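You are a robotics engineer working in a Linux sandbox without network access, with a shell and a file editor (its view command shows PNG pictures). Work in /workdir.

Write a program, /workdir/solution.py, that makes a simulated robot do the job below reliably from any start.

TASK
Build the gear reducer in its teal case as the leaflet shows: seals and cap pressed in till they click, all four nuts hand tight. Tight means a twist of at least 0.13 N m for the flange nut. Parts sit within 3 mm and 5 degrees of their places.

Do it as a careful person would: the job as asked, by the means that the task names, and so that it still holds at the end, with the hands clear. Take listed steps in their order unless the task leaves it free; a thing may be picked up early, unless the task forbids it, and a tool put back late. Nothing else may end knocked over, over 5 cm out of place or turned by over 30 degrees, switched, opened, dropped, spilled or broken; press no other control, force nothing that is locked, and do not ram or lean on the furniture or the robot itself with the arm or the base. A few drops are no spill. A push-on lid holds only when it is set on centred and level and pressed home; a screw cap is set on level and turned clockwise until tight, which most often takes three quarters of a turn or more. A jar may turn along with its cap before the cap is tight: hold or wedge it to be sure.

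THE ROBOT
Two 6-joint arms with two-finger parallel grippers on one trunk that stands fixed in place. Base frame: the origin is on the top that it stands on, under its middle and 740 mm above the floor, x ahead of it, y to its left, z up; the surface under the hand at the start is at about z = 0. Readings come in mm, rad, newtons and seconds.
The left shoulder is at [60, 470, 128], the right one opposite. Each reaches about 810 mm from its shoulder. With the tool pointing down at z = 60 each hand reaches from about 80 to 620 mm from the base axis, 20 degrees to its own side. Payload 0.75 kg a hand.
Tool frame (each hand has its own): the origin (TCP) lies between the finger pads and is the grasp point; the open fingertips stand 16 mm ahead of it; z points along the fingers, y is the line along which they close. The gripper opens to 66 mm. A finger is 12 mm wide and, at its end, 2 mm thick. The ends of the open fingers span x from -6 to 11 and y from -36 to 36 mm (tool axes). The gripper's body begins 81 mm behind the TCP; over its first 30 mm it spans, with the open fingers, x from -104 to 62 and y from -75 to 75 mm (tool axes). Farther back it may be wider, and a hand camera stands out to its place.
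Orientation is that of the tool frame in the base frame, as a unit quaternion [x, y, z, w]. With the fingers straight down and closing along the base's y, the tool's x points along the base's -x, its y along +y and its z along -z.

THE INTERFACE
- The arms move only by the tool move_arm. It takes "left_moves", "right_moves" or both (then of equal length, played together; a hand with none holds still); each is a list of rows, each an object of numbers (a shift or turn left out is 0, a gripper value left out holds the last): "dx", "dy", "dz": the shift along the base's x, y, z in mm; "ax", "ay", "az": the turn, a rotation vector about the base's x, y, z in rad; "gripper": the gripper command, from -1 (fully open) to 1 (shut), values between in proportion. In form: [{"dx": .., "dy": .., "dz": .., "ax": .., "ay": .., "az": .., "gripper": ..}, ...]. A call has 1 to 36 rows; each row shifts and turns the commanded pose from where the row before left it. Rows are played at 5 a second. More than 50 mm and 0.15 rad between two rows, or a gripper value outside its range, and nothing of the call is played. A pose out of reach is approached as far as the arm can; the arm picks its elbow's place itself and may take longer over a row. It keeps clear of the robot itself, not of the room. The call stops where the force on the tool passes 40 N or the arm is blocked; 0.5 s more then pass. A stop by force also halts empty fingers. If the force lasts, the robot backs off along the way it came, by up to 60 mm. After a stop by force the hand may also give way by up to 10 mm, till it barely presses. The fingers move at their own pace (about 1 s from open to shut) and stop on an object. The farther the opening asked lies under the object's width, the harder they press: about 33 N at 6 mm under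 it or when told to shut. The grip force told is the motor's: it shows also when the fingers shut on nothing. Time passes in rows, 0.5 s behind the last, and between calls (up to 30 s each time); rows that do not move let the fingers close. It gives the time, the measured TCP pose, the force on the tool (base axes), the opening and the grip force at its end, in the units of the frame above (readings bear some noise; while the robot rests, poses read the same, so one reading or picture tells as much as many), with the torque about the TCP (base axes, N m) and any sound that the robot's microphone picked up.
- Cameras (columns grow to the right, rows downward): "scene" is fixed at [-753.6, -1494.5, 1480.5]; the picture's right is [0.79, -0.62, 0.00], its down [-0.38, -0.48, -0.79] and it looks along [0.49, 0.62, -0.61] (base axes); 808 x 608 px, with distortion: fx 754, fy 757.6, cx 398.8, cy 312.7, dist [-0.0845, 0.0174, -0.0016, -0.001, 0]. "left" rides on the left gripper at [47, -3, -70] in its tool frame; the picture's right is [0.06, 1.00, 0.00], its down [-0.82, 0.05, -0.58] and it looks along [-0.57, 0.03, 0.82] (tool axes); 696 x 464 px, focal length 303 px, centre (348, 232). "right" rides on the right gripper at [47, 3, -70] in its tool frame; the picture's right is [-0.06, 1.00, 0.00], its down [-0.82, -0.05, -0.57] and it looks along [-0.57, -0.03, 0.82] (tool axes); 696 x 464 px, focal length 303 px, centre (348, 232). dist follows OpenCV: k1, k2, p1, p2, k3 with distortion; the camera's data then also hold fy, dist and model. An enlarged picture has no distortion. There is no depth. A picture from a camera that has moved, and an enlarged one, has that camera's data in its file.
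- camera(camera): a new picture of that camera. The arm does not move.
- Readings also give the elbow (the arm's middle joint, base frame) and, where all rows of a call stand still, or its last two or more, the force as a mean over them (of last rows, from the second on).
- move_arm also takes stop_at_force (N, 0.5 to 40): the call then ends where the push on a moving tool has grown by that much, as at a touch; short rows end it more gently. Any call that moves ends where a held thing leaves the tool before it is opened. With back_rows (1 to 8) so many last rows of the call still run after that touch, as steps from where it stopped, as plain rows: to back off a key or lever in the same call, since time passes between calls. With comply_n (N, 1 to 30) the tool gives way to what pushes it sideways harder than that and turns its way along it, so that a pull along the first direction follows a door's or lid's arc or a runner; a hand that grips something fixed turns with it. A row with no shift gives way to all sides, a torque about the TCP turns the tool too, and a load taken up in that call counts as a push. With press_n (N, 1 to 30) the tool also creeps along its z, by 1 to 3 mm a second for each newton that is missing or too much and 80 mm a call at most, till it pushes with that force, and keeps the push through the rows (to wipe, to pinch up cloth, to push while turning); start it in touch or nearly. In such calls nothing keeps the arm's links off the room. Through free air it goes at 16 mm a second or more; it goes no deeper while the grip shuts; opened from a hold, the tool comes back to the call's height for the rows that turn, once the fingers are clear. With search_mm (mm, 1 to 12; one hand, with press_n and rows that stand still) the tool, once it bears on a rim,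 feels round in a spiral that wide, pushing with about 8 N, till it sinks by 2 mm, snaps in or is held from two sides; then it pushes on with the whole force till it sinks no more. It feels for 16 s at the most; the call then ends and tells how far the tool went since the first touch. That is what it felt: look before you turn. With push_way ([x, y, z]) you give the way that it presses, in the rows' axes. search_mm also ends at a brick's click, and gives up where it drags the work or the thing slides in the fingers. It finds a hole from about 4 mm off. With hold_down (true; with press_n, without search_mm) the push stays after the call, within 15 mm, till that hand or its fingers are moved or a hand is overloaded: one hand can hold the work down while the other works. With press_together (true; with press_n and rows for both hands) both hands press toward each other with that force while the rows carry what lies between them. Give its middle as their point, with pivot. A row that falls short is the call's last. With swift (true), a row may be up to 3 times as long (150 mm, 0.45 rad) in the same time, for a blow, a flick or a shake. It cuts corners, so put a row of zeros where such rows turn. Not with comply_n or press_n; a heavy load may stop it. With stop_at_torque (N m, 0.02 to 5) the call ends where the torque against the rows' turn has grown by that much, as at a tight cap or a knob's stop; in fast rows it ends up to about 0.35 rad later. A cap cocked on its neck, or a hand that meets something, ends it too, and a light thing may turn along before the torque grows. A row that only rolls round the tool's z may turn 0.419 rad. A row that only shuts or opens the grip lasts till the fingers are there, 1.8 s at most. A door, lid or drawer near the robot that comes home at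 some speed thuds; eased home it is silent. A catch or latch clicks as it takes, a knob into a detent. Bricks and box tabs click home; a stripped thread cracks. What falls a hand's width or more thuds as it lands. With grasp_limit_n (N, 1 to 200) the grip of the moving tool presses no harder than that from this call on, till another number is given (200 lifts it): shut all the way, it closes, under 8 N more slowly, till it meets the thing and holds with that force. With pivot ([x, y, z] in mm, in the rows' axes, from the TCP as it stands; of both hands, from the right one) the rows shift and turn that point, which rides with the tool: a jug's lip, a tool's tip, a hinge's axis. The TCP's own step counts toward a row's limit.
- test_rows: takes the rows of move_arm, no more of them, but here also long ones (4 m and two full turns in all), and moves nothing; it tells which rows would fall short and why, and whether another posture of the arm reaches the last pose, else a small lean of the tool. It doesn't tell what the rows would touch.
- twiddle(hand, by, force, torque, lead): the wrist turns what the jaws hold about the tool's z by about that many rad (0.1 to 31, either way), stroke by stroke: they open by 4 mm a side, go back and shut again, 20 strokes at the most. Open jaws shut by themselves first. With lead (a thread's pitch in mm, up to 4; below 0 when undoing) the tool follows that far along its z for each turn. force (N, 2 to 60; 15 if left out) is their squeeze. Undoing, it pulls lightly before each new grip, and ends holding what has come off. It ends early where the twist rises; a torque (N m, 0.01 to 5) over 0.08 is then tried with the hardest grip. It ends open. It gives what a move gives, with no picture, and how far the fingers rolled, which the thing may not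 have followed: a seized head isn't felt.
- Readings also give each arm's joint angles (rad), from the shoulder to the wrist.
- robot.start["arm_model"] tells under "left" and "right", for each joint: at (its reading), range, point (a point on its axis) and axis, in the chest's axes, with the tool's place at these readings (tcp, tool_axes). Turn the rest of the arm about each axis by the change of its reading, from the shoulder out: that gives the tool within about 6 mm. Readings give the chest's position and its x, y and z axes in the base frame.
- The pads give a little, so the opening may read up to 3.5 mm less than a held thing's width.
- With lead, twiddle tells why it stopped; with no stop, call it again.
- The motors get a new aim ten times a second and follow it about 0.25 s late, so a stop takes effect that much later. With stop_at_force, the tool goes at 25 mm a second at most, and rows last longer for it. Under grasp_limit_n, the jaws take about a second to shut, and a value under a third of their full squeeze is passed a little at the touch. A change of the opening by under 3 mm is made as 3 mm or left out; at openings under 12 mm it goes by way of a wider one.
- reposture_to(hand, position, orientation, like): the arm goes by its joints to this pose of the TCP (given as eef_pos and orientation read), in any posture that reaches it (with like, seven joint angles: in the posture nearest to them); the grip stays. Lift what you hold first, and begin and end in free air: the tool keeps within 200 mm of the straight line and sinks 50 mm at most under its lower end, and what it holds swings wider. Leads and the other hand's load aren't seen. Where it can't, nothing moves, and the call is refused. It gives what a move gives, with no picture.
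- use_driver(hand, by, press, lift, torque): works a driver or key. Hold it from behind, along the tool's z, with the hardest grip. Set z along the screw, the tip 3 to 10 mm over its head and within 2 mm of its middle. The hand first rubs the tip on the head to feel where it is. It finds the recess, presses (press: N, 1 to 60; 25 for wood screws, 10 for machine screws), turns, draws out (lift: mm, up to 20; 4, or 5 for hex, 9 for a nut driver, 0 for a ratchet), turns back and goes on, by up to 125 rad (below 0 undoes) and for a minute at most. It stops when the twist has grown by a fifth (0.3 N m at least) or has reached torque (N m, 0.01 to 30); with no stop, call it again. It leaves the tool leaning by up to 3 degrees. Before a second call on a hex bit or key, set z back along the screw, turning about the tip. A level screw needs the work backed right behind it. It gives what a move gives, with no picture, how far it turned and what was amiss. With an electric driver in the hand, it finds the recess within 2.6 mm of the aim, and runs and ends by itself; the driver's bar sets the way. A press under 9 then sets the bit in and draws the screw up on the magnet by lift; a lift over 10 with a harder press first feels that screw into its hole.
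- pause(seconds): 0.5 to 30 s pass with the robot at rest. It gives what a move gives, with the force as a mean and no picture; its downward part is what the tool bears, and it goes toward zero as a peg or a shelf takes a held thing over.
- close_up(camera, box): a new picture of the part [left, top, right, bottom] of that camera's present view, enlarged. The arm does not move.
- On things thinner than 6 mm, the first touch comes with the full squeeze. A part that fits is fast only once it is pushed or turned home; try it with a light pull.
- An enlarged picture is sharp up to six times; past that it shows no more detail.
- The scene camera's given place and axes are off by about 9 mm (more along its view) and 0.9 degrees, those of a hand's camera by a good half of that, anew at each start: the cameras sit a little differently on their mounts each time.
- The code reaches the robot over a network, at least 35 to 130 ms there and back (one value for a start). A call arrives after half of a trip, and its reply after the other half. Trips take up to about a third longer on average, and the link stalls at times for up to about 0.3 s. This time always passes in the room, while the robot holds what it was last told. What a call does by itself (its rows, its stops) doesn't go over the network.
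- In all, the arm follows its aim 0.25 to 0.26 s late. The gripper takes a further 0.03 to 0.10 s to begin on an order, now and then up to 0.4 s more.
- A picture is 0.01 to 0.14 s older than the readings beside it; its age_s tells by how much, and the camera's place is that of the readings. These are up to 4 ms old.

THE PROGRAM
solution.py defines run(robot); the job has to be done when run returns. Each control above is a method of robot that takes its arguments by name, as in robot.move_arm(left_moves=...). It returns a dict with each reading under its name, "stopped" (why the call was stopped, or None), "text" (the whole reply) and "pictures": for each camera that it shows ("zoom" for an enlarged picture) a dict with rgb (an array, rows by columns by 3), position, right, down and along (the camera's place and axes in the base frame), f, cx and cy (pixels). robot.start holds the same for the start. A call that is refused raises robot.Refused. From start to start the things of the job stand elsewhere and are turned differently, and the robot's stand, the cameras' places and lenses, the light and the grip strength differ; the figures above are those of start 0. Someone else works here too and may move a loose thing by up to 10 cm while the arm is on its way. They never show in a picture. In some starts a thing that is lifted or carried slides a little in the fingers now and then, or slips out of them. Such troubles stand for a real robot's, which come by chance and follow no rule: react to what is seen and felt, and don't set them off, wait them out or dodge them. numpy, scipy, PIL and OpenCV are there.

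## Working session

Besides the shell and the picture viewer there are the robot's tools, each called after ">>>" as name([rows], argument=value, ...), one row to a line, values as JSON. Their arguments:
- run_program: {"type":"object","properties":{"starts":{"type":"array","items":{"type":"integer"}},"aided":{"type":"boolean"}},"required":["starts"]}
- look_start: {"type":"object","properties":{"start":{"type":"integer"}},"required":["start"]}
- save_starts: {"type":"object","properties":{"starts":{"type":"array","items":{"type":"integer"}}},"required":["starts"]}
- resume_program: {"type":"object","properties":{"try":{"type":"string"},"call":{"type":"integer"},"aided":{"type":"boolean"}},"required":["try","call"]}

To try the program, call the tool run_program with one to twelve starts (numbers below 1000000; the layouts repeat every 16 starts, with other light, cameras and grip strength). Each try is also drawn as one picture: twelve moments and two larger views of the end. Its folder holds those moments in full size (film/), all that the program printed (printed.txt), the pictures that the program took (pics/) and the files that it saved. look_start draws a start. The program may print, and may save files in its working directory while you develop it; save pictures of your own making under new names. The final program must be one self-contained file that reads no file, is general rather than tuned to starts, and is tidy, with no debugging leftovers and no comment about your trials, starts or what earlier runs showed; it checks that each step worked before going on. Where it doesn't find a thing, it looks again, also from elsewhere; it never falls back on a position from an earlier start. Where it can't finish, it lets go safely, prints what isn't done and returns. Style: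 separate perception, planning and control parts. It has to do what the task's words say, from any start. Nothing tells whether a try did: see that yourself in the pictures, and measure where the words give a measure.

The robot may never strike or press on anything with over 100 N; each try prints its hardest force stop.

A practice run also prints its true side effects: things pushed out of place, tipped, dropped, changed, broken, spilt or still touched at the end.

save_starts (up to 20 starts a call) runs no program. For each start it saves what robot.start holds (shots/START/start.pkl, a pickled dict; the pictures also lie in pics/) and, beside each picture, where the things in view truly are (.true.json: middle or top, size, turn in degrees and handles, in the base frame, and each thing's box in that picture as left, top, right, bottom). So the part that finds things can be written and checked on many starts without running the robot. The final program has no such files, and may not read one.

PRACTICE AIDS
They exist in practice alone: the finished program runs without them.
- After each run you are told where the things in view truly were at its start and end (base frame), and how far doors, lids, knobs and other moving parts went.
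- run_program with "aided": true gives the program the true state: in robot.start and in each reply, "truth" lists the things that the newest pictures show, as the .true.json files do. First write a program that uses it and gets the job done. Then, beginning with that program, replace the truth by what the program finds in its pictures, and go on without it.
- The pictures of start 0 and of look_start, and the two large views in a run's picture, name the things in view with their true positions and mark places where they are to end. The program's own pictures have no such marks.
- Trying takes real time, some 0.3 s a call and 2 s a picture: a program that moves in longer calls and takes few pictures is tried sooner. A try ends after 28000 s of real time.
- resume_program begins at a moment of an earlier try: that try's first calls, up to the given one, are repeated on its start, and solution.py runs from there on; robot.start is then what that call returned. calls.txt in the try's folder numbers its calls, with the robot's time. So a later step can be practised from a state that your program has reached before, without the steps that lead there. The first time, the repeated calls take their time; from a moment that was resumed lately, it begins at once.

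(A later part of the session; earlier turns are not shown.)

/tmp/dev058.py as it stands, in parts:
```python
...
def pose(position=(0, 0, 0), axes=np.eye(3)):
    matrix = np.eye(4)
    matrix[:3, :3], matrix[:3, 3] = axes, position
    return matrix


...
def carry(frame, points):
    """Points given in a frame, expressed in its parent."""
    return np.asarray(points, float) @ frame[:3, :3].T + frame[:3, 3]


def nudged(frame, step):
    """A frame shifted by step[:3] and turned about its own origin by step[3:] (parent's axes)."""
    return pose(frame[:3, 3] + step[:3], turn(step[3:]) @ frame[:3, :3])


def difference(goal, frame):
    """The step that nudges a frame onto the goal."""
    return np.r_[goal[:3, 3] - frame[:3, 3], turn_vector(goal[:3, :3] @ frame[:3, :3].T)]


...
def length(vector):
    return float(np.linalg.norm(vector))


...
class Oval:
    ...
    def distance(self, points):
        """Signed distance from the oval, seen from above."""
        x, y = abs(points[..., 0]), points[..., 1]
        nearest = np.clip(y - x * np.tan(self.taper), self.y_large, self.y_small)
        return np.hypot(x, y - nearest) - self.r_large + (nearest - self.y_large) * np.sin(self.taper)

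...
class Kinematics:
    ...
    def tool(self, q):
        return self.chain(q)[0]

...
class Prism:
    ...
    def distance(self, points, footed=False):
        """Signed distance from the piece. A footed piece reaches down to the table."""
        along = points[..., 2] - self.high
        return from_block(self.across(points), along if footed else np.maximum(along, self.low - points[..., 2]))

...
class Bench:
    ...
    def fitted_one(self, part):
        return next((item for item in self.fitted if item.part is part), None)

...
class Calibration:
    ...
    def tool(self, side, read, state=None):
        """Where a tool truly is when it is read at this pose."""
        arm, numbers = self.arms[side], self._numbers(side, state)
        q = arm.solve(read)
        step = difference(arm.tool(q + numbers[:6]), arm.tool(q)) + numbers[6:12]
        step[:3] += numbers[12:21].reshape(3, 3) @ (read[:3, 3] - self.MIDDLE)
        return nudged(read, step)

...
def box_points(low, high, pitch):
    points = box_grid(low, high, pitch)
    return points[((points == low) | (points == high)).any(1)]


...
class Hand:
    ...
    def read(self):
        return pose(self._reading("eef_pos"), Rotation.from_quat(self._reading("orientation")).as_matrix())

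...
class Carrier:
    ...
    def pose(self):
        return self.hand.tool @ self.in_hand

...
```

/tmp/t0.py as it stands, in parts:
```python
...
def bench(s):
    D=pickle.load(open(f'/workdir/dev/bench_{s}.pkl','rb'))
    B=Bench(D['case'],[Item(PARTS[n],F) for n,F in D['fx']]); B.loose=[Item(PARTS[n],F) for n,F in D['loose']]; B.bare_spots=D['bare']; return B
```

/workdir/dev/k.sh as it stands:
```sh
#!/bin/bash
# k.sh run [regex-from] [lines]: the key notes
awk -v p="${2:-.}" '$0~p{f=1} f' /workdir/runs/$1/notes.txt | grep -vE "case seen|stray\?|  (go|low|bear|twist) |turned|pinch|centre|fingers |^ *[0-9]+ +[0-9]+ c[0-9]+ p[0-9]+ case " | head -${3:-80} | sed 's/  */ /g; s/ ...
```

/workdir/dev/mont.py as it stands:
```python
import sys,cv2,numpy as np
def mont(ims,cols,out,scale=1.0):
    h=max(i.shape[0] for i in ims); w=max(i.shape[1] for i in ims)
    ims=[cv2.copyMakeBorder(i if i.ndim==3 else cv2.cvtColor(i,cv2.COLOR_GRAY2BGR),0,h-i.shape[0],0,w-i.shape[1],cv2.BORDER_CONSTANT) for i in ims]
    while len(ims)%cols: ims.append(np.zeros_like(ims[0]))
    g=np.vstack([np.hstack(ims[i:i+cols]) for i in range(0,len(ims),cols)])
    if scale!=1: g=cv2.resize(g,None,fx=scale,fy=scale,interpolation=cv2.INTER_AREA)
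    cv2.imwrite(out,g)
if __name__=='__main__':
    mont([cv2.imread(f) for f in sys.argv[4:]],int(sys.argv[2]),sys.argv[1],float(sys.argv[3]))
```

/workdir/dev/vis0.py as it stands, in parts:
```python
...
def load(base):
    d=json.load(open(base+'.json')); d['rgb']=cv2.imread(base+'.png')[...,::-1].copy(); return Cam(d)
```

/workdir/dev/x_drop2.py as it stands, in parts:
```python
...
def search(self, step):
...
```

```bash
cd /workdir; dev/k.sh 058_start1039 "CHECKPOINT cover" 130 130 | grep -v "in hand\|sight\|at grasp\|gripped"
```

```text
c461 p151 CHECKPOINT cover 461
c461 p151 PLAN cover [420.47 322.33 -1.33] left 0.0 [ 0. 0. -90. -90.] 38 True
c489 p158 ENTERED 0
c495 p160 INSPECT cover 0.69 238 [-0.05 0.29 -0.08 -0.29 -0.14 0.01]
c495 p160 CHECKPOINT large bearing in the cover 495
c495 p160 PLAN large bearing [ 64.07 -133.08 -0.72] right 0.0 [ 0. 0. 80. 60.] 38 True
c518 p167 ENTERED 0
c524 p169 INSPECT large bearing 0.86 103 [ 0.48 0.18 11.91 -1.54 -1.79 0. ]
c529 p170 touched right 36 [-1.07 -0.32 1.31 -0.03 0.33 -0.06] [ 0.6 2.6 12.4]
c537 p172 INSPECT large bearing 0.79 95 [ 0.08 0.61 1.18 0.09 0.28 -0. ]
c537 p172 CHECKPOINT layshaft's bearing in the cover 537
c537 p172 PLAN small bearing [ 260.7 -404.53 -0.34] right 0.0 [12. 0. 20. 60.] 33 True
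c558 p179 ENTERED 0
c565 p181 INSPECT small bearing 0.77 115 [ 2.1 -0.96 5.1 -6.75 -13.14 0.03]
c570 p182 touched left 22 [ 1.4 1.01 0.55 -0.29 -0.24 0.01] [ 2.3 -4.4 1.6]
c581 p184 INSPECT small bearing 0.75 113 [ 1.12 -1.11 -1.45 -3.01 -1.69 0.02]
c581 p184 CHECKPOINT pinion's bearing in the cover 581
c581 p184 PLAN small bearing [ 271.44 -199.16 -0.53] right 0.0 [24. 0. 50. 60.] 28 True
c608 p191 ENTERED 0
c615 p193 INSPECT small bearing 0.7 81 [ 0.85 -0.43 -2.24 -0.69 -2.85 0. ]
c615 p193 CHECKPOINT small seal 615
c615 p193 PLAN small seal [ 332.47 -196.64 -0.74] right 0.0 [24. 0. 50. 60.] 22 True
c641 p200 ENTERED 0
c648 p202 INSPECT small seal 0.74 87 [ 0.06 -0.25 2.76 -4.88 -7.11 -0.01]
c653 p203 touched left 24 [ 0.43 0.65 1.6 -0.07 -0.48 -0.08] [1.1 0.6 7. ]
c655 p203 >> None heard: snap
c657 p203 CHECKPOINT cap 657
c657 p203 PLAN cap [113.01 -21.77 -0.16] left 0.0 [ 0. 0. 300. 310.] 35 True
c688 p213 INSPECT cap 0.91 75 [ 0.15 0.47 3.97 -0.03 0.46 -0. ]
c693 p214 touched left 16 [ 0.21 -1.11 2.15 -0.57 -0.38 -0.02] [ 3.2 -5.4 3.7]
c695 p214 >> None heard: snap
c697 p214 CHECKPOINT large seal 697
c697 p214 PLAN large seal [ 555.16 -275.44 -0.68] right 0.0 [ 0. 0. 20. 60.] 33 True
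c732 p221 ENTERED 0
c738 p223 INSPECT large seal 0.77 88 [-0.11 0.5 3.52 -0.82 0.33 -0. ]
c743 p224 touched right 35 [ 1.55 1.13 2.89 0.3 -0.15 0.07] [3. 5.6 4. ]
c747 p224 >> None heard: snap
c749 p224 CHECKPOINT nut 1 749
c749 p224 PLAN nut [ 197.1 -143.92 0.35] right 0.0 [ 0. 0. 90. 60.] 33 True
c752 p225 PLAN nut [ 196.53 -142.76 1.8 ] right 0.0 [ 0. 0. 90. 60.] 33 True
c777 p232 ENTERED 0
c783 p234 INSPECT nut 0.9 163 [-0.54 -0.13 9.9 0.05 0. 0.37]
c785 p235 strokes right [ 0. 120.]
c832 p235 >> the torque grew by the amount asked 
c847 p237 INSPECT nut 0.86 162 [-0.5 -0.04 1.71 0.17 -0.19 27.67]
c847 p237 CHECKPOINT nut 2 847
c847 p237 PLAN nut [153.64 84.2 -0.06] right 0.0 [12. 0. 90. 50.] 27 True
c872 p244 ENTERED 0
c878 p246 INSPECT nut 0.84 148 [-0.51 0.21 9.56 -0.59 -0.73 0.29]
c880 p247 strokes right [ 8. 30.]
c975 p247 nut width 21.4 -9.985928705411368
c1061 p247 >> the torque grew by the amount asked 
c1079 p249 INSPECT nut 0.74 128 [ -0.3 0.35 0.38 -0.33 -0.31 -17.19]
c1079 p249 CHECKPOINT nut 3 1079
c1079 p249 PLAN nut [472.45 92.81 -0.18] left 7 [ 0. 0. 200. 300.] 21 True
c1103 p256 ENTERED 0
c1109 p258 INSPECT nut 0.95 173 [ 0.5 -0.38 9.26 -0.04 0.18 -0.01]
c1111 p259 strokes left [ 0. 120.]
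```

>>> resume_program(try="058_start1039", call=749)

```text
start 1039: the program ran to its end; ended at 981 s after 0 calls; force stops 0; side effects: none; picture: runs/063_start1039/film.png
truly, at the start (base frame, mm): small ball bearing middle [183.0, -83.0, 6.0], turned -151.0 degrees; small ball bearing middle [267.0, -201.0, 6.0], turned -72.0 degrees; large ball bearing middle [62.0, -137.0, 6.0], turned 52.0 degrees; small ball bearing middle [363.0, -268.0, 6.0], turned -11.0 degrees; small ball bearing middle [258.0, -408.0, 6.0], turned -158.0 degrees; large ball bearing middle [188.0, -284.0, 6.0], turned -82.0 degrees; hollow output shaft middle [356.0, -378.0, 44.0], turned 175.0 degrees; input pinion shaft middle [182.0, -196.0, 52.0], turned 4.0 degrees; layshaft gear middle [608.0, -396.0, 34.0], turned 37.0 degrees; bronze output wheel middle [232.0, 208.0, 13.0], turned -163.0 degrees; spacer sleeve middle [197.0, 20.0, 8.0], turned 23.0 degrees; green gasket middle [252.0, 395.0, 11.0], turned -91.0 degrees; gear case cover middle [421.0, 305.0, 12.0], turned -90.0 degrees; small oil seal middle [330.0, -201.0, 4.0], turned 76.0 degrees; blind cap middle [111.0, -27.0, 4.0], turned -43.0 degrees; large oil seal middle [552.0, -281.0, 4.0], turned -162.0 degrees
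truly, at the end (base frame, mm): small ball bearing middle [361.0, 38.0, 81.0], turned -115.0 degrees; hollow output shaft middle [360.0, -20.0, 62.0], turned -144.0 degrees; input pinion shaft middle [360.0, 86.0, 70.0], turned -7.0 degrees; layshaft gear middle [360.0, 38.0, 52.0], turned 100.0 degrees; bronze output wheel middle [360.0, -20.0, 45.0], turned -143.0 degrees; spacer sleeve middle [361.0, -20.0, 66.0], turned 15.0 degrees; green gasket middle [360.0, 26.0, 69.0], turned -90.0 degrees; gear case cover middle [361.0, 26.0, 81.0], turned -90.0 degrees; small oil seal middle [361.0, 86.0, 91.0], turned 86.0 degrees; blind cap middle [361.0, 38.0, 91.0], turned -34.0 degrees; large oil seal middle [361.0, -20.0, 92.0], turned -122.0 degrees; flange nut middle [471.0, 86.0, 6.0], turned -68.0 degrees; flange nut middle [480.0, -11.0, 6.0], turned -3.0 degrees; flange nut middle [195.0, -148.0, 6.0], turned 76.0 degrees; flange nut middle [151.0, 81.0, 6.0], turned 177.0 degrees; reducer leaflet middle [609.0, 30.0, 133.0], turned -90.0 degrees
```

>>> resume_program(try="058_start1039", call=980)

```text
start 1039: the program ran to its end; ended at 1435 s after 0 calls; force stops 0; side effects: red nut3 is still touched; picture: runs/064_start1039/film.png
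truly, at the start (base frame, mm): small ball bearing middle [183.0, -83.0, 6.0], turned -151.0 degrees; small ball bearing middle [267.0, -201.0, 6.0], turned -72.0 degrees; large ball bearing middle [62.0, -137.0, 6.0], turned 52.0 degrees; small ball bearing middle [363.0, -268.0, 6.0], turned -11.0 degrees; small ball bearing middle [258.0, -408.0, 6.0], turned -158.0 degrees; large ball bearing middle [188.0, -284.0, 6.0], turned -82.0 degrees; hollow output shaft middle [356.0, -378.0, 44.0], turned 175.0 degrees; input pinion shaft middle [182.0, -196.0, 52.0], turned 4.0 degrees; layshaft gear middle [608.0, -396.0, 34.0], turned 37.0 degrees; bronze output wheel middle [232.0, 208.0, 13.0], turned -163.0 degrees; spacer sleeve middle [197.0, 20.0, 8.0], turned 23.0 degrees; green gasket middle [252.0, 395.0, 11.0], turned -91.0 degrees; gear case cover middle [421.0, 305.0, 12.0], turned -90.0 degrees; small oil seal middle [330.0, -201.0, 4.0], turned 76.0 degrees; blind cap middle [111.0, -27.0, 4.0], turned -43.0 degrees; large oil seal middle [552.0, -281.0, 4.0], turned -162.0 degrees
truly, at the end (base frame, mm): large ball bearing middle [360.0, -20.0, 82.0], turned 32.0 degrees; hollow output shaft middle [360.0, -20.0, 62.0], turned -144.0 degrees; input pinion shaft middle [360.0, 86.0, 70.0], turned -7.0 degrees; green gasket middle [360.0, 26.0, 69.0], turned -90.0 degrees; gear case cover middle [361.0, 26.0, 81.0], turned -90.0 degrees; small oil seal middle [361.0, 86.0, 91.0], turned 86.0 degrees; blind cap middle [361.0, 38.0, 91.0], turned -34.0 degrees; large oil seal middle [361.0, -20.0, 92.0], turned -122.0 degrees; flange nut middle [471.0, 86.0, 6.0], turned -68.0 degrees; flange nut middle [480.0, -11.0, 6.0], turned -3.0 degrees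; flange nut middle [296.0, -20.0, 90.0], turned 28.0 degrees; flange nut middle [424.0, -20.0, 94.0], turned 22.0 degrees; reducer leaflet middle [609.0, 30.0, 133.0], turned -90.0 degrees; torch middle [620.0, 470.0, 22.0], turned -65.0 degrees
```

```bash
cd /workdir; awk '/CHECKPOINT nut 2/{f=1} /CHECKPOINT nut 3/{f=0} f' runs/058_start1039/notes.txt | grep "turned\|nut width\|strokes" | sed 's/  */ /g' | cut -c1-140 | head -60
```

```text
1792 1255 c880 p247 strokes right [ 8. 30.]
1800 1266 c888 p247 turned 0.5 [ 0.44 0.58 29.35] 8.9 16.2 [-6.5 -8.6 5.6] [ 0.13 -0.07 0.07] 0
1806 1275 c893 p247 turned 1.5 [ 1.09 0.7 29.99] 8.6 16.2 [-3.7 -5.6 2.6] [0.15 0.15 0.03] 0
1812 1282 c897 p247 turned 2.6 [ 1.4 0.99 30.64] 8.4 16.2 [-2.5 -5.3 0.5] [ 0.27 -0.12 0.01] 0
1817 1290 c901 p247 turned 3.6 [ 0.79 0.51 30.21] 8.1 16.2 [-6.9 -8.8 0.8] [0.14 0.11 0.03] 0
1824 1297 c905 p247 turned 4.7 [ 1.3 0.99 30.95] 7.9 16.2 [-4.6 -7.2 1.6] [0.22 0.04 0.01] 0
1830 1305 c909 p247 turned 5.7 [ 0.65 0.92 29.17] 7.6 16.2 [-5.8 -9.1 -1.6] [0.19 0.06 0.01] 0
1835 1312 c913 p247 turned 6.8 [ 1.27 0.87 30.36] 7.4 16.2 [-2.7 -5.1 0.3] [ 0.22 -0.01 0.08] 0
1841 1320 c917 p247 turned 7.8 [ 0.98 0.88 28.15] 7.1 16.2 [-4.2 -5.4 -2.5] [ 0.32 -0.02 0.06] 0
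1848 1328 c921 p247 turned 8.9 [ 0.57 0.5 29.81] 6.9 16.2 [-5.4 -7.9 0.6] [ 0.15 -0.05 0.05] 0
1854 1335 c925 p247 turned 9.9 [ 1.49 1.08 27.94] 6.6 16.2 [-3.7 -3.7 -2.2] [ 0.25 -0.18 0.02] 0
1862 1343 c929 p247 turned 11.0 [ 0.51 0.73 28.66] 6.4 16.2 [-7.7 -9.3 -0.3] [ 0.18 -0.04 0.05] 0
1868 1350 c933 p247 turned 12.0 [ 1.38 0.88 27.03] 6.1 16.2 [-4.3 -6.6 -3.9] [ 0.18 -0.12 0.02] 0
1873 1358 c937 p247 turned 13.1 [ 0.09 0.7 29.31] 5.9 16.2 [ -7.6 -11.3 0.3] [0.15 0.01 0.04] 0
1880 1366 c941 p247 turned 14.1 [ 1.99 1.26 27.57] 5.6 16.2 [-1.9 -1.7 0.7] [ 0.24 0.09 -0.02] 0
1886 1374 c945 p247 turned 15.2 [ 0.85 0.66 27.38] 5.4 16.2 [-2.6 -4.5 -2. ] [ 0.24 -0.01 0.08] 0
1892 1381 c949 p247 turned 16.2 [ 0.96 0.79 27.49] 5.1 16.2 [-3.7 -4.6 0.4] [ 0.17 -0.16 0.04] 0
1898 1389 c953 p247 turned 17.3 [ 1.1 0.81 26.48] 4.9 16.2 [-5.7 -7. -2.6] [ 0.26 -0.05 0.05] 0
1903 1396 c957 p247 turned 18.3 [ 1.35 0.96 27.25] 4.6 16.2 [-1.9 -4.5 -0.4] [ 0.24 -0.07 0.06] 0
1909 1405 c962 p247 turned 19.4 [ 1.99 1.24 25.37] 4.4 16.2 [-1.7 -5. -0.1] [ 0.32 -0.03 0.04] 0
1916 1414 c967 p247 turned 20.4 [ 1.17 0.87 24.3 ] 4.1 16.2 [-3.1 -6.4 3.3] [0.06 0.21 0.05] 0
1967 1427 c975 p247 nut width 21.4 -9.985928705411368
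1980 1435 c980 p247 turned 21.4 [ 1.04 0.92 29.78] 3.9 16.2 [-6.4 -9.3 -7. ] [ 0.19 -0.04 0.07] 0
1988 1447 c988 p247 turned 22.5 [ 0.73 0.84 25.1 ] 3.6 16.2 [-2.8 -4.7 -5.4] [ 0.26 -0.1 0.02] 0
1995 1456 c993 p247 turned 23.5 [ 1.19 0.98 24.79] 3.4 16.2 [-3.6 -5.2 1.8] [0.12 0.1 0.09] 0
2003 1465 c998 p247 turned 24.6 [ 1.54 1.13 23.58] 3.1 16.2 [-2.5 -3.8 -4.2] [0.28 0. 0.06] 0
2013 1478 c1007 p247 turned 25.6 [ 0.65 0.85 25.48] 2.9 16.2 [-5.5 -7.4 -2.5] [ 0.28 -0.04 0.04] 0
2020 1488 c1013 p247 turned 26.7 [ 0.83 0.84 25.31] 2.6 16.2 [-3.7 -5.6 0.2] [ 0.18 -0.08 0.06] 0
2028 1499 c1020 p247 turned 27.7 [ 1.45 1.04 23.76] 2.4 16.2 [-4.3 -7.2 -5.2] [0.25 0.02 0.04] 0
2038 1508 c1025 p247 turned 28.8 [ 0.05 0.76 22.32] 2.1 16.2 [ -9.2 -11.1 -1.7] [0.38 0.01 0.02] 0
2051 1516 c1029 p247 turned 29.8 [ 0.93 1.02 23.92] 1.9 16.2 [-4.3 -6.7 -0.3] [0.22 0.02 0.04] 0
2065 1523 c1033 p247 turned 30.9 [ 1.55 1.13 24.22] 1.6 16.2 [-3.7 -6.4 -1.7] [0.25 0.01 0.04] 0
2082 1531 c1037 p247 turned 31.9 [ 0.62 0.83 23.17] 1.4 16.2 [-3.8 -5.2 0.3] [0.26 0.02 0.08] 0
2098 1538 c1041 p247 turned 33.0 [ 1.86 1.05 23.22] 1.1 16.2 [-3.6 -5.9 -2.6] [ 0.14 -0.03 0.03] 0
2115 1546 c1045 p247 turned 34.0 [-0.08 0.65 23.65] 0.9 16.2 [ -8.5 -11.6 1.2] [0.09 0.11 0.05] 0
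2130 1554 c1049 p247 turned 35.1 [ 1.62 0.9 22.6 ] 0.6 16.2 [-1.6 -3. -3.1] [ 0.25 -0.1 0.06] 0
2148 1561 c1053 p247 turned 36.1 [ 1.14 0.93 22.22] 0.4 16.2 [-5.1 -7.5 -1.2] [0.24 0.06 0.03] 0
2164 1569 c1057 p247 turned 37.1 [ 0.71 0.83 22.72] 0.1 16.2 [-3.6 -6.5 -0.2] [0.18 0.04 0.06] 0
2204 1581 c1065 p247 turned 38.0 [ 0.51 0.58 20.89] 0.0 16.4 [ 1.5 2. -4.6] [ 0.08 -0.13 0.03] 1
2230 1590 c1072 p247 turned 38.3 [-1.56 1.34 23.79] 0.0 16.4 [ 4.8 6. -0.3] [-0.07 0. 0.14] 2
```

```bash
cd /workdir; awk '/turned 37.1/{f=1} f' runs/058_start1039/notes.txt | grep -v "case seen" | sed 's/  */ /g; s/^ *[0-9]* [0-9]* //' | cut -c1-140 | head -130
```

```text
c1057 p247 turned 37.1 [ 0.71 0.83 22.72] 0.1 16.2 [-3.6 -6.5 -0.2] [0.18 0.04 0.06] 0
c1061 p247 >> stopped in row 8 (right hand): the torque grew by the amount asked; the commanded pose is now the measured one 
c1062 p247 twist 0.04 0.009 [-0.27 0.15 0.16] 0.06 16.2
c1063 p247 twist 0.08 0.044 [-0.16 0.17 0.29] 0.06 16.4
c1064 p247 twist 0.12 0.08 [-0.23 0.05 0.32] 0.06 16.4
c1065 p247 turned 38.0 [ 0.51 0.58 20.89] 0.0 16.4 [ 1.5 2. -4.6] [ 0.08 -0.13 0.03] 1
c1071 p247 twist 0.04 0.015 [0.03 0.09 0.38] 0.06 16.4
c1072 p247 turned 38.3 [-1.56 1.34 23.79] 0.0 16.4 [ 4.8 6. -0.3] [-0.07 0. 0.14] 2
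c1079 p249 INSPECT nut 0.74 128 [ -0.3 0.35 0.38 -0.33 -0.31 -17.19]
c1079 p249 CHECKPOINT nut 3 1079
c1079 p249 PLAN nut [472.45 92.81 -0.18] left 7 [ 0. 0. 200. 300.] 21 True
c1083 p250 sight nut 0.88 [-0.63 -0.57 0.08 -0.08 -0.03 -0.73]
c1086 p251 sight nut 0.92 [-0.16 0.13 -0.03 -0.1 -0.02 -0.17]
c1090 p251 at grasp [-0.53 0.02 -0.11 0.28 0.38 -0.1 ]
c1091 p251 gripped 16.2 18
c1093 p252 in hand 1.0 132 [-0.03 0.29 -0.22 -0.17 1.33 10.84] [ 0.32 0.31 -0.34 -0.54 1.42 10.74]
c1095 p253 in hand 0.97 126 [-0.1 -0.11 -0.49 0. 0.34 0.5 ] [ 0.22 0.2 -0.83 -0.51 1.76 11.24]
c1097 p254 go 34.2 [0. 0.] [-0.59 1.84 35.93 -0.02 -0.63 -0.3 ] [ 0.7 -0.1 1.1]
c1098 p255 in hand 0.96 125 [ 0.12 -0. 0.38 0.05 0.04 -0.19] [ 0.34 0.19 -0.45 -0.45 1.8 11.05]
c1100 p256 go 27.2 [0. 0.] [-0.54 -0.64 27.39 -0.2 0.05 -0.04] [-1.1 2.5 0.1]
c1101 p256 go 22.2 [0. 0.] [ 0.33 0.14 20.58 -0.26 -0.04 0.3 ] [ 0.2 -0.9 1. ]
c1102 p256 low 14.7 [0. 0.] [-0.08 0.5 13.56 -0.41 -0.1 0.02] [ 0.6 -1.2 2.1] 0.7
c1103 p256 low 9.4 [0. 0.] [ 0.19 -0.2 9.84 -0.65 -0.37 0. ] [ 1.2 -0.5 11.3] 9.9
c1103 p256 ENTERED 0
c1109 p258 INSPECT nut 0.95 173 [ 0.5 -0.38 9.26 -0.04 0.18 -0.01]
c1111 p259 strokes left [ 0. 120.]
c1116 p259 turned 4.3 [-2.94 -0.57 28.97] 8.0 16.2 [ 3. -5.4 -3.1] [0.05 0.01 0.04] 0
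c1121 p259 turned 8.5 [-3.52 -0.58 29.88] 7.0 16.2 [ 1.7 -3.5 0.4] [0.09 0.01 0.02] 0
c1125 p259 turned 12.7 [-2.51 -0.58 28.32] 6.0 16.2 [ 1.1 -5.9 0.3] [0.09 0. 0.05] 0
c1131 p259 turned 16.9 [-3.44 -0.77 27.17] 5.0 16.2 [ 2.4 -4.8 0.4] [0.12 0.13 0.03] 0
c1135 p259 turned 21.1 [-2.63 -0.68 26.01] 4.0 16.2 [ 1.8 -5.5 0. ] [ 0.06 0.12 -0.01] 0
c1140 p259 turned 25.2 [-1.56 -0.66 25.18] 3.0 16.2 [ 3.9 -8.1 0.6] [-0.02 -0.04 0.02] 0
c1144 p259 turned 29.4 [-3.54 -0.89 22.99] 2.0 16.4 [ 3.9 -8.3 -0.7] [0.03 0.11 0.04] 0
c1148 p259 turned 33.6 [-3.51 -0.9 22.84] 1.0 16.4 [ 1.3 -4.9 -0.7] [-0.03 0.1 0. ] 0
c1152 p259 turned 37.8 [-2.17 -0.47 24.87] 0.0 16.2 [ 3.2 -6.1 -5.6] [-0.29 -0.07 0.02] 0
c1156 p259 >> stopped in row 5 (left hand): the torque grew by the amount asked; the commanded pose is now the measured one 
c1157 p259 twist 0.04 0.013 [0.1 0.06 0.17] 0.02 16.2
c1158 p259 twist 0.08 0.038 [0.16 0.08 0.27] 0.02 16.2
c1159 p259 twist 0.12 0.078 [0.18 0.06 0.39] 0.02 16.4
c1160 p259 turned 38.3 [ 3.73 2.74 22.1 ] 0.0 16.2 [ 2.3 -1.1 6.9] [0.14 0.11 0.08] 1
c1164 p259 twist 0.04 0.021 [0.18 0.09 0.32] 0.02 16.4
c1165 p259 turned 38.6 [ 1.94 1.63 21.98] 0.0 16.4 [-1.2 -0.1 0.1] [ 0.02 -0.05 0.02] 2
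c1172 p261 INSPECT nut 0.92 176 [ 0.35 -0.33 0.8 -0.37 0.03 26.38]
c1172 p261 CHECKPOINT nut 4 1172
c1172 p261 PLAN nut [482.81 -5.75 -0.14] right 0.0 [ 20. -15. 150. 90.] -4 False
c1176 p262 sight nut 0.88 [-2.24 0.78 0.68 -0.09 -0.03 -1.19]
c1179 p263 sight nut 0.87 [ 0.15 0.01 0.11 -0.09 -0.04 -0.2 ]
c1187 p263 at grasp [ 2.23 0.07 1.12 0.39 -0.53 -0.12]
c1188 p263 gripped 16.4 17
c1190 p264 in hand 0.71 84 [-1.04 -1.75 -0.97 5. 0.95 -7.31] [-0.6 -1.7 -0.7 4.18 1.24 -7.49]
c1192 p265 in hand 0.97 121 [-1.13 -0.57 0.55 6.99 -3.06 2.27] [-1.73 -2.26 -0.15 11.33 -1.27 -5.03]
c1193 p265 go 15.0 [0. 0.] [-1.28 -2.56 10.8 -0.59 -0.29 -0.36] [-1.5 -3.5 0.5]
c1194 p266 in hand 0.86 108 [-0.01 -0.13 0.26 0.32 0.1 0.76] [-1.74 -2.39 0.11 11.66 -1.09 -4.28]
c1195 p266 go 8.0 [0. 0.] [ 0.54 -0.65 7.11 0.52 -0.12 -0.24] [0.7 0.9 1.4]
c1197 p266 low -1.0 [0. 0.] [ 0.86 2.5 1.71 1.24 -0.3 -0. ] [ 0.7 -1.2 11.8] 10.0
c1199 p266 PLAN nut [180. 10. 0.] left 0.0 [ 0. 0. 330. 310.] 33 True
c1203 p267 sight nut 0.87 [ 1.69 0.45 0.95 -0.08 0.01 -0.84]
c1206 p268 sight nut 0.93 [-0.02 0.2 0.2 -0.06 0.01 0.28]
c1210 p268 at grasp [-0.28 -0.44 0.36 -0.45 0.11 0.07]
c1211 p268 gripped 16.2 17
c1213 p269 in hand 0.93 126 [-0.51 0.57 0.26 -0.05 -0.49 0.44] [ 0.84 0.58 0.77 -0.23 0.04 0.51]
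c1215 p270 in hand 0.93 130 [ 0.3 -0.39 0.24 -0.03 0.13 -0.2 ] [ 1.13 0.19 1.01 -0.26 0.17 0.31]
c1217 p271 go 34.2 [0. 0.] [-0.72 -0.86 30.4 0.14 0.5 -0.04] [ 5.3 -5.5 1.1]
c1218 p272 in hand 0.92 125 [ 0.03 0.23 -0.16 -0.07 -0.04 -0.1 ] [ 1.16 0.42 0.85 -0.33 0.14 0.21]
c1220 p273 go 27.2 [0. 0.] [ 0.07 -0.17 30.95 0.14 0.46 0.08] [ 3.9 -4.7 1.2]
c1221 p273 go 22.2 [0. 0.] [ 0.74 0.41 24.09 0.57 0.02 -0.3 ] [ 4.6 -4.9 0.8]
c1222 p273 low 14.7 [0. 0.] [-0.75 0.41 15.5 -0. 0.15 -0.24] [ 3.9 -3.4 0.5] -0.7
c1224 p273 low 9.0 [0. 0.] [ 0.07 0.12 9.46 -0.3 0.04 -0.37] [ 6.2 -7.5 1.8] 0.6
c1224 p273 ENTERED 0
c1230 p275 INSPECT nut 0.92 169 [ 0.09 0. 8.27 -0.13 -0.13 -0.8 ]
c1232 p276 strokes left [ 0. 120.]
c1238 p276 turned 4.1 [-2.06 -0.72 28.42] 7.3 16.2 [ 4.6 -3.9 -0.7] [0.04 0.01 0.08] 0
c1244 p276 turned 8.3 [-2.35 -0.72 27.44] 6.3 16.2 [ 5.5 -7.5 0.8] [-0.14 -0.02 -0.01] 0
c1252 p276 turned 12.5 [-3.55 -1.02 25.52] 5.3 16.4 [ 3.8 -5.6 1.7] [0.04 0.02 0.04] 0
c1257 p276 turned 16.7 [-3.44 -1.13 27.04] 4.3 16.4 [ 4.9 -7.2 0.9] [0.01 0.09 0.03] 0
c1263 p276 turned 20.9 [-3.23 -1.33 26.25] 3.3 16.4 [ 1. -3.9 2.6] [0.15 0.14 0.04] 0
c1267 p276 turned 25.1 [-2.56 -0.82 24.23] 2.3 16.2 [ 4.4 -5.7 -0.4] [ 0.01 -0.06 0.03] 0
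c1271 p276 turned 29.3 [-2.05 -0.82 23.56] 1.3 16.2 [ 4.9 -7.3 0. ] [-0.18 0.06 0.02] 0
c1275 p276 turned 33.5 [-3.85 -1.13 23.63] 0.3 16.4 [ 1.5 -2.7 0.2] [-0.04 0.03 0.02] 0
c1283 p276 turned 37.6 [-3.56 -1.12 20.62] 0.0 16.4 [ 3.4 -4.4 0.4] [-0.05 0.03 0.05] 0
c1288 p276 >> stopped in row 4 (left hand): the torque grew by the amount asked; the commanded pose is now the measured one 
c1289 p276 twist 0.04 0.016 [0.1 0.12 0.14] 0.05 16.2
c1290 p276 twist 0.08 0.043 [0.18 0.12 0.28] 0.05 16.4
c1291 p276 twist 0.12 0.081 [0.08 0.08 0.36] 0.05 16.4
c1292 p276 turned 38.0 [ 1.82 3.13 23.06] 0.0 16.4 [ 1.3 -1.3 8.8] [0.09 0.09 0.04] 1
c1296 p276 twist 0.04 0.015 [-0.08 -0.02 0.25] 0.05 16.4
c1297 p276 twist 0.08 0.047 [-0.01 0.06 0.4 ] 0.05 16.4
c1298 p276 turned 38.3 [ 1.62 3.03 21.26] 0.0 16.4 [-0.7 0.9 0.7] [-0.01 0. 0.05] 2
c1305 p278 INSPECT nut 0.88 169 [ 0.21 -0.01 -0.76 0.01 -0.26 -17.48]
c1305 p278 BUILT
```

```bash
cd /workdir; awk '/^#117[3-9] |^#118[0-9] /{p=1; print; next} /^#/{p=0} p && /right_gripper_w|right_eef|right_wrist|right_orient|heard/' runs/058_start1039/replies.txt | tr '\n' ' ' | sed 's/#/\n#/g; s/right_//g' | cut -c1-200; echo; grep "PLAN" runs/056_start1018/notes.txt | sed 's/  */ /g' | tail -14; cat src/h_plan.py
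```

```text
#1173 {'left_moves': 10}  eef_pos: [326.8, -426.6, 264.4] orientation: [-0.035, 0.998, -0.041, 0.015] wrist_force: [-0.1, -1.5, -0.6] gripper_width: 65.9 
#1174 {'moves': 21}  eef_pos: [475.0, -13.7, 70.5] orientation: [0.886, -0.433, -0.056, -0.157] wrist_force: [0.9, 1.6, 1.5] gripper_width: 65.9 
#1175 {'moves': 1}  eef_pos: [474.9, -13.7, 70.2] orientation: [0.886, -0.433, -0.056, -0.157] wrist_force: [0.3, 1.0, 1.5] gripper_width: 65.9 
#1177 {'moves': 4}  eef_pos: [478.2, -11.4, 94.9] orientation: [0.88, -0.438, -0.039, -0.18] wrist_force: [3.5, 3.2, -0.3] gripper_width: 65.9 
#1178 {'moves': 1}  eef_pos: [478.2, -11.4, 95.1] orientation: [0.88, -0.438, -0.039, -0.18] wrist_force: [3.4, 3.4, -0.7] gripper_width: 65.9 
#1180 {'moves': 1}  eef_pos: [477.9, -11.0, 95.6] orientation: [0.88, -0.438, -0.04, -0.181] wrist_force: [5.0, 3.0, 1.2] gripper_width: 29.0 
#1181 {'moves': 9}  eef_pos: [474.5, -9.7, 31.7] orientation: [0.881, -0.434, -0.039, -0.186] wrist_force: [1.0, -0.2, 3.2] gripper_width: 29.0 
#1182 {'moves': 3}  eef_pos: [475.6, -9.5, 24.5] orientation: [0.881, -0.434, -0.038, -0.181] wrist_force: [-4.5, -6.8, 0.6] gripper_width: 29.2 
#1183 {'moves': 3}  eef_pos: [475.7, -9.2, 24.1] orientation: [0.882, -0.434, -0.04, -0.179] wrist_force: [-4.0, -8.5, 0.4] gripper_width: 29.2 
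#1184 {'moves': 3}  eef_pos: [475.4, -9.3, 24.8] orientation: [0.883, -0.433, -0.042, -0.178] wrist_force: [-4.0, -6.9, -1.5] gripper_width: 29.2 
#1185 {'moves': 4}  eef_pos: [477.4, -8.1, 19.5] orientation: [0.88, -0.434, -0.04, -0.188] wrist_force: [1.6, -2.6, 3.0] gripper_width: 29.0 
#1186 {'moves': 3}  eef_pos: [476.8, -8.4, 16.1] orientation: [0.881, -0.433, -0.04, -0.186] wrist_force: [-1.7, -5.1, 2.8] gripper_width: 29.0 
#1187 {'moves': 3}  eef_pos: [477.2, -8.2, 15.7] orientation: [0.881, -0.433, -0.038, -0.187] wrist_force: [1.3, -3.6, 10.9] gripper_width: 29.0 
#1188 {'moves': 1}  eef_pos: [476.4, -7.2, 15.5] orientation: [0.88, -0.435, -0.039, -0.189] wrist_force: [1.2, -2.0, 9.7] gripper_width: 16.4 
#1189 {'moves': 5}  eef_pos: [475.8, -6.1, 40.0] orientation: [0.881, -0.435, -0.04, -0.183] wrist_force: [1.7, 1.5, -2.1] gripper_width: 16.4 

 974 510 c362 p148 PLAN layshaft [ 503.33 -366.75 0.15] right 0.0 [ 8. 0. 10. 60.] 34 True
1011 560 c397 p157 PLAN input pinion [215. -83.05 -0.24] left 0.0 [ 8. 0. 290. 310.] 36 True
1042 600 c431 p166 PLAN gasket [250.68 421.25 9.59] left 0 [ 4. 0. -82.75 -82.75] 23 True
1090 661 c482 p181 PLAN cover [419.24 314.05 -1.21] left 0.0 [ 0. 0. -90. -90.] 38 True
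1140 706 c517 p190 PLAN large bearing [467.89 -75.91 -0.6 ] right 0.0 [ 4. 0. 160. 60.] 33 True
1224 773 c566 p202 PLAN small bearing [466.4 137.16 -0.78] left 0.0 [ 0. 0. 180. 300.] 35 True
1279 828 c606 p214 PLAN small bearing [ 300.8 -358.71 -0.85] right 0.0 [20. 0. 20. 60.] 28 True
1321 869 c636 p223 PLAN small seal [ 171.03 -159.95 -0.38] left 0.0 [ 20. 0. 280. 310.] 25 True
1416 926 c679 p233 PLAN cap [ 321.11 -147.14 -0.05] right 0.0 [12. 0. 50. 60.] 29 True
1519 980 c720 p245 PLAN large seal [ 86.43 -289.69 0.47] right 0.0 [ 0. 0. 80. 60.] 33 True
1671 1035 c762 p255 PLAN nut [139.89 -98.86 0.04] right 0.0 [ 0. 0. 90. 60.] 33 True
1919 1260 c848 p267 PLAN nut [162.17 -2.64 -0.06] right 0.0 [ 8. 0. 90. 50.] 28 True
2215 1606 c1004 p279 PLAN nut [257.03 160.17 -0.14] left 0.0 [ 4. 0. 330. 300.] 31 True
2429 1870 c1119 p291 PLAN nut [245.15 49.48 0.02] left 0.0 [ 12. 0. 30. 310.] 27 True

# ======================================================================================
# PLANNING: tool poses and reach
# ======================================================================================

SIDES = {"left": 1, "right": -1}


def tool_axes(facing, lean=0.0):
    """A tool that points down, its camera looking towards 'facing' and its tip leaning that way."""
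    return turn(facing * Z) @ turn(-lean * Y) @ TOOL_DOWN


def elbow_room(arm, tool):
    """How far an elbow may still swing out to the left, where the wall is."""
    q = arm.solve(tool)
    elbow = arm.shoulder[1] + arm.upper * np.sin(q[1] + arm.crook) * np.sin(q[0])
    return abs(arm.shoulder[1]) + 30 - elbow


def reachable(arm, tool, spare=20.0):
    """Whether an arm takes a pose with length to spare, inside its ranges, clear of its shoulder and with its elbow in."""
    if arm.stretch(tool) < spare:
        return False
    q = arm.solve(tool)
    in_range = (q > arm.low + 0.15).all() and (q < arm.high - 0.15).all() and abs(q[3]) < 1.2 and q[4] > 0.25
    body = carry(tool, [0, 0, -95]) - arm.shoulder
    apart = body[2] > 85 or length(body[:2]) > (168 if abs(q[5]) < 0.2 else 202)
    barred = any(length(difference(tool, other) / (25, 25, 70, 0.3, 0.3, 0.3)) < 1 for other in arm.barred)
    return in_range and apart and not barred and elbow_room(arm, tool) > 0


def within_reach(arm, tool, spare=14.0, point=(0, 0, 0)):
    """A tool swung about one of its points as far as the arm's reach, its wrist and its elbow ask."""
    axis = np.cross(radial(heading(tool[:3, 3] - arm.shoulder)), Z)
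    for _ in range(90):
        outward = arm.stretch(tool) < spare or arm.solve(tool)[4] > arm.high[4] - 0.12
        way = 1 if outward else -1 if elbow_room(arm, tool) < -5 else 0
        if not way:
            break
        tool = turned_about(tool, carry(tool, point), way * rad(0.5) * axis)
    return tool


def viewpoint(hand, target, distance, swing=0.0, lean=0.0):
    """A tool pose from which the camera sees a target clear of the fingers."""
    mount = hand.calibration.mount(hand.camera)
    local = mount[:3, 3] + distance * np.array([-np.sin(rad(17)), 0, np.cos(rad(17))])
    outward = heading(target - hand.arm.shoulder)
    axes = tool_axes(outward + swing, lean)
    for _ in range(30):
        if hand.arm.stretch(pose(target - axes @ local, axes)) >= 20:
            break
        axes = turn(rad(2) * np.cross(radial(outward), Z)) @ axes
    return pose(target - axes @ local, axes)


# ======================================================================================
# PLANNING: grasps
# ======================================================================================

LEANS = rad([0] + [side * lean for lean in (4, 8, 12, 16, 20, 24, 28, 32, 36, 40, 45, 50) for side in (1, -1)])
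STEEP_LEANS = rad([side * lean for lean in range(55, 116, 5) for side in (1, -1)])
ROLLS = rad([0, 5, -5, 10, -10, 15, -15])
FACINGS = rad(np.arange(0, 360, 10))
AMPLE = 8 * np.log(12)          # the merit of a pose with room all round
AWKWARD = 15.0                  # the merit of a move below which a way round by the table is looked for
RELAY_TOLL, ROLL_TOLL = 6.0, 20.0


def box_points(low, high, pitch):
    points = box_grid(low, high, pitch)
    return points[((points == low) | (points == high)).any(1)]


def finger_points():
    """Points on a finger, with y counted from its pad."""
    layers = []
    for z in np.r_[TIP:-30:-4, -35:-73:-6]:
        low, high, back = (np.interp(-z, [-TIP, 20, 45, 56], edge)
                           for edge in ([-2.5, -16, -25, -19], [8.5, 17, 26, 19], [2, 22, 27, 27]))
        layers.append(box_points((low, 0, z), (high, back, z), 6 if z > -30 else 9))
    return np.unique(np.vstack(layers), axis=0)


FINGER_POINTS = finger_points()
BODY_POINTS = np.vstack([box_points((-19, -76, -97), (19, 76, -73), 8), box_points((-34, -70, -97), (26, 70, -88), 10),
                         box_points((20, -13, -95), (62, 13, -68), 8), box_points((-112, -23, -130), (-45, 23, -88), 9),
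                         box_points((-45, -32, -230), (25, 32, -100), 25)])


@cache
def hand_points(opening):
    return np.vstack([(FINGER_POINTS + opening / 2 * Y) * (1, side, 1) for side in (1, -1)] + [BODY_POINTS])


def grasp_pose(grip, facing, lean, roll=0.0):
    """The tool's pose in the frame of the part that it grips. A roll puts one pad higher than the other."""
    axes, depth = turn(roll * radial(facing)) @ tool_axes(facing, lean), (grip.high - grip.low) / 2
    corner = depth * np.cos(lean) + 5.5 * abs(np.sin(lean))
    middle = np.r_[grip.centre, grip.low + max(depth, corner - 1)] + grip.aside * radial(facing + np.pi / 2)
    return pose(middle - axes @ [PAD, 0, TIP - depth], axes)


@dataclass
class Seat:
    """Where a part is to go."""
    pose: np.ndarray
    rims: tuple = ()            # the heights above it at which the part may catch on its way down
    release: float = 0.0        # the fingers get no farther than this above it
    keyed: bool = False         # whether the part's turn about its axis matters
    hosts: tuple = ()           # things that the fingertips may touch
    twists: tuple = (0.0,)      # turns to try where it catches
    by_eye: bool = False        # whether the part is centred by eye and let fall, not felt in

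    @property
    def entry(self):
        return max(self.rims + (self.release,))


@dataclass
class Hold:
    """How a hand takes a part to a seat: the tool's facing in the part's frame at the pick and at the seat."""
    item: Item
    seat: Seat
    side: str
    grip: Grip
    slant: tuple                # the tool's lean and roll on the part
    taken: float
    set_down: float
    merit: float

    @property
    def grasp(self):
        return grasp_pose(self.grip, self.taken, *self.slant)


def lean_toll(lean):
    return 10 * abs(lean) + 6 * lean ** 2


def rate_tool(arm, tool, rise, points, clearance):
    """The merit of working at a tool pose that is reached from so far above."""
    if not (reachable(arm, tool, 9) and reachable(arm, raised(tool, rise), 5)):
        return -np.inf
    points = carry(tool, points)
    room = clearance(points)
    if room < 1.0 or points[:, 2].min() < -1.0:
        return -np.inf
    return (8 * np.log(room) - 0.003 * max(0.0, 50 - arm.stretch(tool)) ** 2 - 0.8 * arm.solve(tool)[5] ** 2
            - lean_toll(np.pi - lean_of(tool)))


def best_of(holds):
    return max(filter(None, holds), key=lambda hold: hold.merit, default=None)


class MovePlanner:
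    """Finds ways to move one part."""

    def __init__(self, bench, arms, item):
        self.bench, self.arms, self.item = bench, arms, item
        self.clearance, self.rated = bench.clearance([item]), {}
        self.lies = bool(item.part.tumbles) and not item.upright
        self.grips = item.part.grips if item.upright else [grip for grip in [*item.part.grips, *item.part.side_grips] if not grip.aside]
        if not bench.on_table(item):
            self.grips = self.grips + [replace(grip, room=3.0, toll=grip.toll + 10) for grip in self.grips]

    def _facings(self, grip):
        if not self.item.upright:
            return heading(self.item.pose[2, :3]) + rad([half + roll for half in (0, 180) for roll in range(-32, 33, 8)])
        return np.array(grip.facings) if grip.facings else FACINGS

    def _slants(self, grip, rolls):
        """The leans and rolls at which a grip can be used, the least awkward first, each with its toll."""
        if self.item.upright:
            slants = [(2 * lean_toll(np.hypot(lean, roll)) + ROLL_TOLL * abs(roll), (lean, roll)) for lean in LEANS for roll in rolls]
            return sorted(slants)
        fingers = hand_points(grip.width + 3)
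        return [(0.0, (lean, 0.0)) for lean in np.r_[LEANS, STEEP_LEANS]
                if self.item.part.distance(carry(grasp_pose(grip, 0, lean), fingers)).min() > 0.3]

    def _picks(self, side, grip, slant):
        """The merit of picking the part up, for each facing."""
        if (side, grip, slant) not in self.rated:
            arm, fingers = self.arms[side], hand_points(grip.width + 2 * grip.room)
            strain = 0.015 * self.item.part.heavy * max(0.0, length((self.item.place - arm.shoulder)[:2]) - 590) ** 2
            self.rated[side, grip, slant] = np.array([
                rate_tool(arm, self.item.pose @ grasp_pose(grip, facing, *slant), 25, fingers, self.clearance) - strain
                for facing in self._facings(grip)])
        return self.rated[side, grip, slant]

    def direct(self, seat, rolls=(0.0,)):
        """The best way for one hand to take the part to a seat, or None."""
        clearance, best = self.bench.clearance([self.item, *seat.hosts]), None
        for grip in self.grips:
            fingers, takes = hand_points(grip.width + 3), self._facings(grip)
            sets = takes if seat.keyed else FACINGS
            for toll, slant in self._slants(grip, rolls):
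                for side, arm in self.arms.items():
                    bar = -np.inf if best is None else best.merit + grip.toll
                    if 2 * AMPLE - toll <= bar or self._picks(side, grip, slant).max() + AMPLE <= bar:
                        continue
                    picked = self._picks(side, grip, slant) - ROLL_TOLL * abs(slant[1])
                    placed = np.array([rate_tool(arm, raised(seat.pose, seat.release) @ grasp_pose(grip, facing, *slant),
                                                 seat.entry - seat.release + 10, fingers, clearance) for facing in sets])
                    take, put = ((picked + placed).argmax(),) * 2 if seat.keyed else (picked.argmax(), placed.argmax())
                    if picked[take] + placed[put] > bar:
                        best = Hold(self.item, seat, side, grip, slant, takes[take], sets[put], picked[take] + placed[put] - grip.toll)
        return best

    def _rests(self, keyed):
        """Poses on bare table between the arms. A shaft that has fallen over is laid down with the same side up."""
        item, spots = self.item, []
        rest = np.eye(4)
        if self.lies:
            rest = spun(item.part.resting(item.part.tumbles[0], heading(item.pose[:3, 2])), np.pi - heading(item.pose[2, :3]))
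            rest = shifted(rest, -Item(item.part, rest).middle * (1, 1, 0))
        between = np.array([250.0, 0.5 * item.place[1], 0])
        for place in sorted(self.bench.free_spots(item), key=lambda place: length(place - between)):
            if all(length(place - spot) > 55 for spot in spots) and len(spots) < 16:
                spots.append(place)
                for spin in rad(np.arange(0, 360, 45) if keyed else [0]):
                    yield pose(place, turn(spin * Z)) @ rest

    def by_relay(self, seat):
        """The best way to put the part on a spot of the table from which it can be taken to a seat, or None."""
        keyed, holds = seat.keyed or self.lies, []
        for rest in self._rests(keyed):
            hold = self.direct(Seat(rest, release=-1.0, keyed=keyed), (0.0,) if keyed else ROLLS)
            onward = hold and MovePlanner(self.bench, self.arms, Item(self.item.part, rest)).direct(seat)
            if onward:
                hold.merit += onward.merit - 2 * AMPLE - RELAY_TOLL
                holds.append(hold)
            if len(holds) >= (8 if keyed else 3):
                break
        return best_of(holds)


def plan_move(bench, arms, items, seat):
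    """The next move that brings one of some like parts to a seat or nearer to it, or None."""
    planners = [MovePlanner(bench, arms, item) for item in items]
    best = best_of(planner.direct(seat) for planner in planners)
    if best is None or best.merit < AWKWARD:
        best = best_of([best] + [planner.by_relay(seat) for planner in planners])
    return best


def plan_press(bench, arms, item, spans, avoid=None):
    """A hand, its pose and its opening for pressing on a part's top with both fingertips, or None.

    The fingers keep away from the closing line of the pose 'avoid' where they can.
    """
    clearance, best, best_merit = bench.clearance([item]), None, -np.inf
    for span in spans:
        points, grip = hand_points(span), Grip(span, item.part.height, item.part.height)
        for lean in LEANS[abs(LEANS) < 0.45]:
            if best_merit > AMPLE - 4 * lean_toll(lean):
                break
            for side, arm in arms.items():
                for facing in FACINGS:
                    tool = item.pose @ grasp_pose(grip, facing, lean)
                    merit = rate_tool(arm, tool, 20, points, clearance) - 3 * lean_toll(lean)
                    merit -= 0 if avoid is None else 6 * abs(avoid[:3, 1] @ tool[:3, 1])
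                    if merit > best_merit:
                        best, best_merit = (side, tool, span), merit
    return best


def plan_strokes(arms, foot):
    """The hand, its lean and the half angle of its strokes for turning a nut that stands at this point, or None."""
    for lean, half in rad([(0, 120), (0, 90)] + [(lean, 60) for lean in range(0, 14, 2)] + [(lean, 30) for lean in range(0, 32, 2)]):
        for side, arm in sorted(arms.items(), key=lambda entry: length(foot - entry[1].shoulder)):
            facings = heading(foot - arm.shoulder) + np.array([-half, 0, half + 0.2])
            if all(reachable(arm, pose(foot) @ grasp_pose(NUT.grips[0], facing, lean), 10) for facing in facings):
                return side, lean, half
    return None
```

```bash
cd /workdir; cat > dev/t_brush.py <<'E'
exec(open('/workdir/dev/lib.py').read())
import re
class U(pickle.Unpickler):
    def persistent_load(self,k): return None if k[0] in('link','grip') else STEPS[k[1]] if k[0]=='step' else {v.name:v for v in globals().values() if isinstance(v,Part)}[k[1]]
    def find_class(self,m,n): return globals()[n] if n in globals() and not m.startswith('numpy') else super().find_class(m,n)
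def fine(opening):
    layers=[]
    for z in np.r_[TIP:-73:-1.5]:
        low, high, back = (np.interp(-z, [-TIP, 20, 45, 56], edge) for edge in ([-2.5, -16, -25, -19], [8.5, 17, 26, 19], [2, 22, 27, 27]))
        layers.append(box_points((low, 0, z), (high, back, z), 3))
    P=np.vstack(layers)
    return np.vstack([(P + opening / 2 * Y) * (1, side, 1) for side in (1, -1)]+[BODY_POINTS])
for d in sys.argv[1:]:
    t=open(f'/workdir/runs/{d}/notes.txt').read()
    m=re.search(r'CHECKPOINT large bearing in the cover (\d+)',t)
    if not m: continue
    c0=int(m.group(1))
    job,cell,*_=U(open(f'/workdir/runs/{d}/ck_{c0}.pkl','rb')).load()
    g=job.bench.fitted_one(GASKET); out=[]; last={}
    for blk in open(f'/workdir/runs/{d}/replies.txt').read().split('#')[1:]:
        n=int(blk.split()[0])
        if n<c0: continue
        for s in SIDES:
            if f"'{s}_moves'" not in blk.split('\n')[0]: continue
            v=lambda k: np.array(json.loads(re.search(rf'{s}_{k}: (.*)',blk).group(1)))
            T=cell.calibration.tool(s,pose(v('eef_pos'),Rotation.from_quat(v('orientation')).as_matrix())); o=float(v('gripper_width'))
            T0,o0=last.get(s,(T,o)); last[s]=T,o
            if min(T[2,3],T0[2,3])>85 or length((T-g.pose)[:2,3])>220: continue
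            st=difference(T,T0)
            if length(st[:2])>25: T0,st=T,0*st
            P=fine(o)
            dist=min(g.distance(carry(nudged(T0,k*st),P)).min() for k in np.linspace(0,1,1+int(length(st[:3])/4)+1))
            if dist<7: out.append((n,round(float(dist),1)))
    print(d,out,flush=True)
E
timeout 500 python dev/t_brush.py $(cd runs; ls -d 058_* 056_* 051_*)
```

```text
051_start1008 []
051_start1009 []
051_start1010 [(1030, 4.9), (1031, 4.9)]
051_start1011 [(529, 3.9), (530, 3.9), (532, 1.7), (533, 1.7), (535, 2.0), (536, 2.0), (537, 2.1), (538, 3.5), (539, 1.8), (540, 1.8), (541, 2.1)]
051_start1013 [(1104, 6.6), (1105, 6.6), (1215, 5.3), (1216, 5.3), (1218, 3.4), (1219, 3.4), (1221, 0.6), (1222, 0.5), (1223, 5.3), (1225, 4.5), (1226, 4.4)]
051_start1014 []
051_start1015 []
056_start1016 []
056_start1017 []
056_start1018 []
056_start1019 [(1044, 4.2), (1045, 4.2), (1046, 6.7)]
056_start1020 []
056_start1021 []
056_start1022 []
056_start1023 [(1121, 5.8), (1122, 5.7), (1124, 5.7), (1129, 6.6), (1130, 6.4), (1131, 6.4), (1215, 6.7), (1216, 6.7), (1218, 4.0), (1219, 4.0)]
056_start1024 []
056_start1025 []
056_start1026 [(885, 4.7), (886, 4.7)]
056_start1027 [(517, 4.9), (518, 4.9), (520, 4.9), (521, 6.8), (524, 2.1), (525, 2.1), (526, 3.5), (527, 3.4)]
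058_start1028 [(1332, 1.8), (1333, 1.8), (1335, 1.9), (1339, 5.3), (1340, 5.3), (1341, 6.2), (1342, 4.2), (1343, 4.2), (1344, 4.1), (1345, 4.1)]
058_start1029 [(1059, 4.9), (1060, 4.8), (1062, 3.2), (1063, 3.9), (1168, 5.3), (1169, 5.2), (1171, 5.2), (1177, 4.4)]
058_start1030 []
058_start1031 []
058_start1032 []
058_start1033 []
058_start1034 []
058_start1036 []
058_start1037 []
058_start1038 []
058_start1039 [(1174, 4.4), (1175, 4.2), (1177, 4.2), (1181, 0.0), (1182, 0.0), (1183, -0.0), (1184, -0.0), (1185, 0.1), (1186, 1.6), (1187, 4.0), (1188, 3.7), (1189, -0.6)]
```

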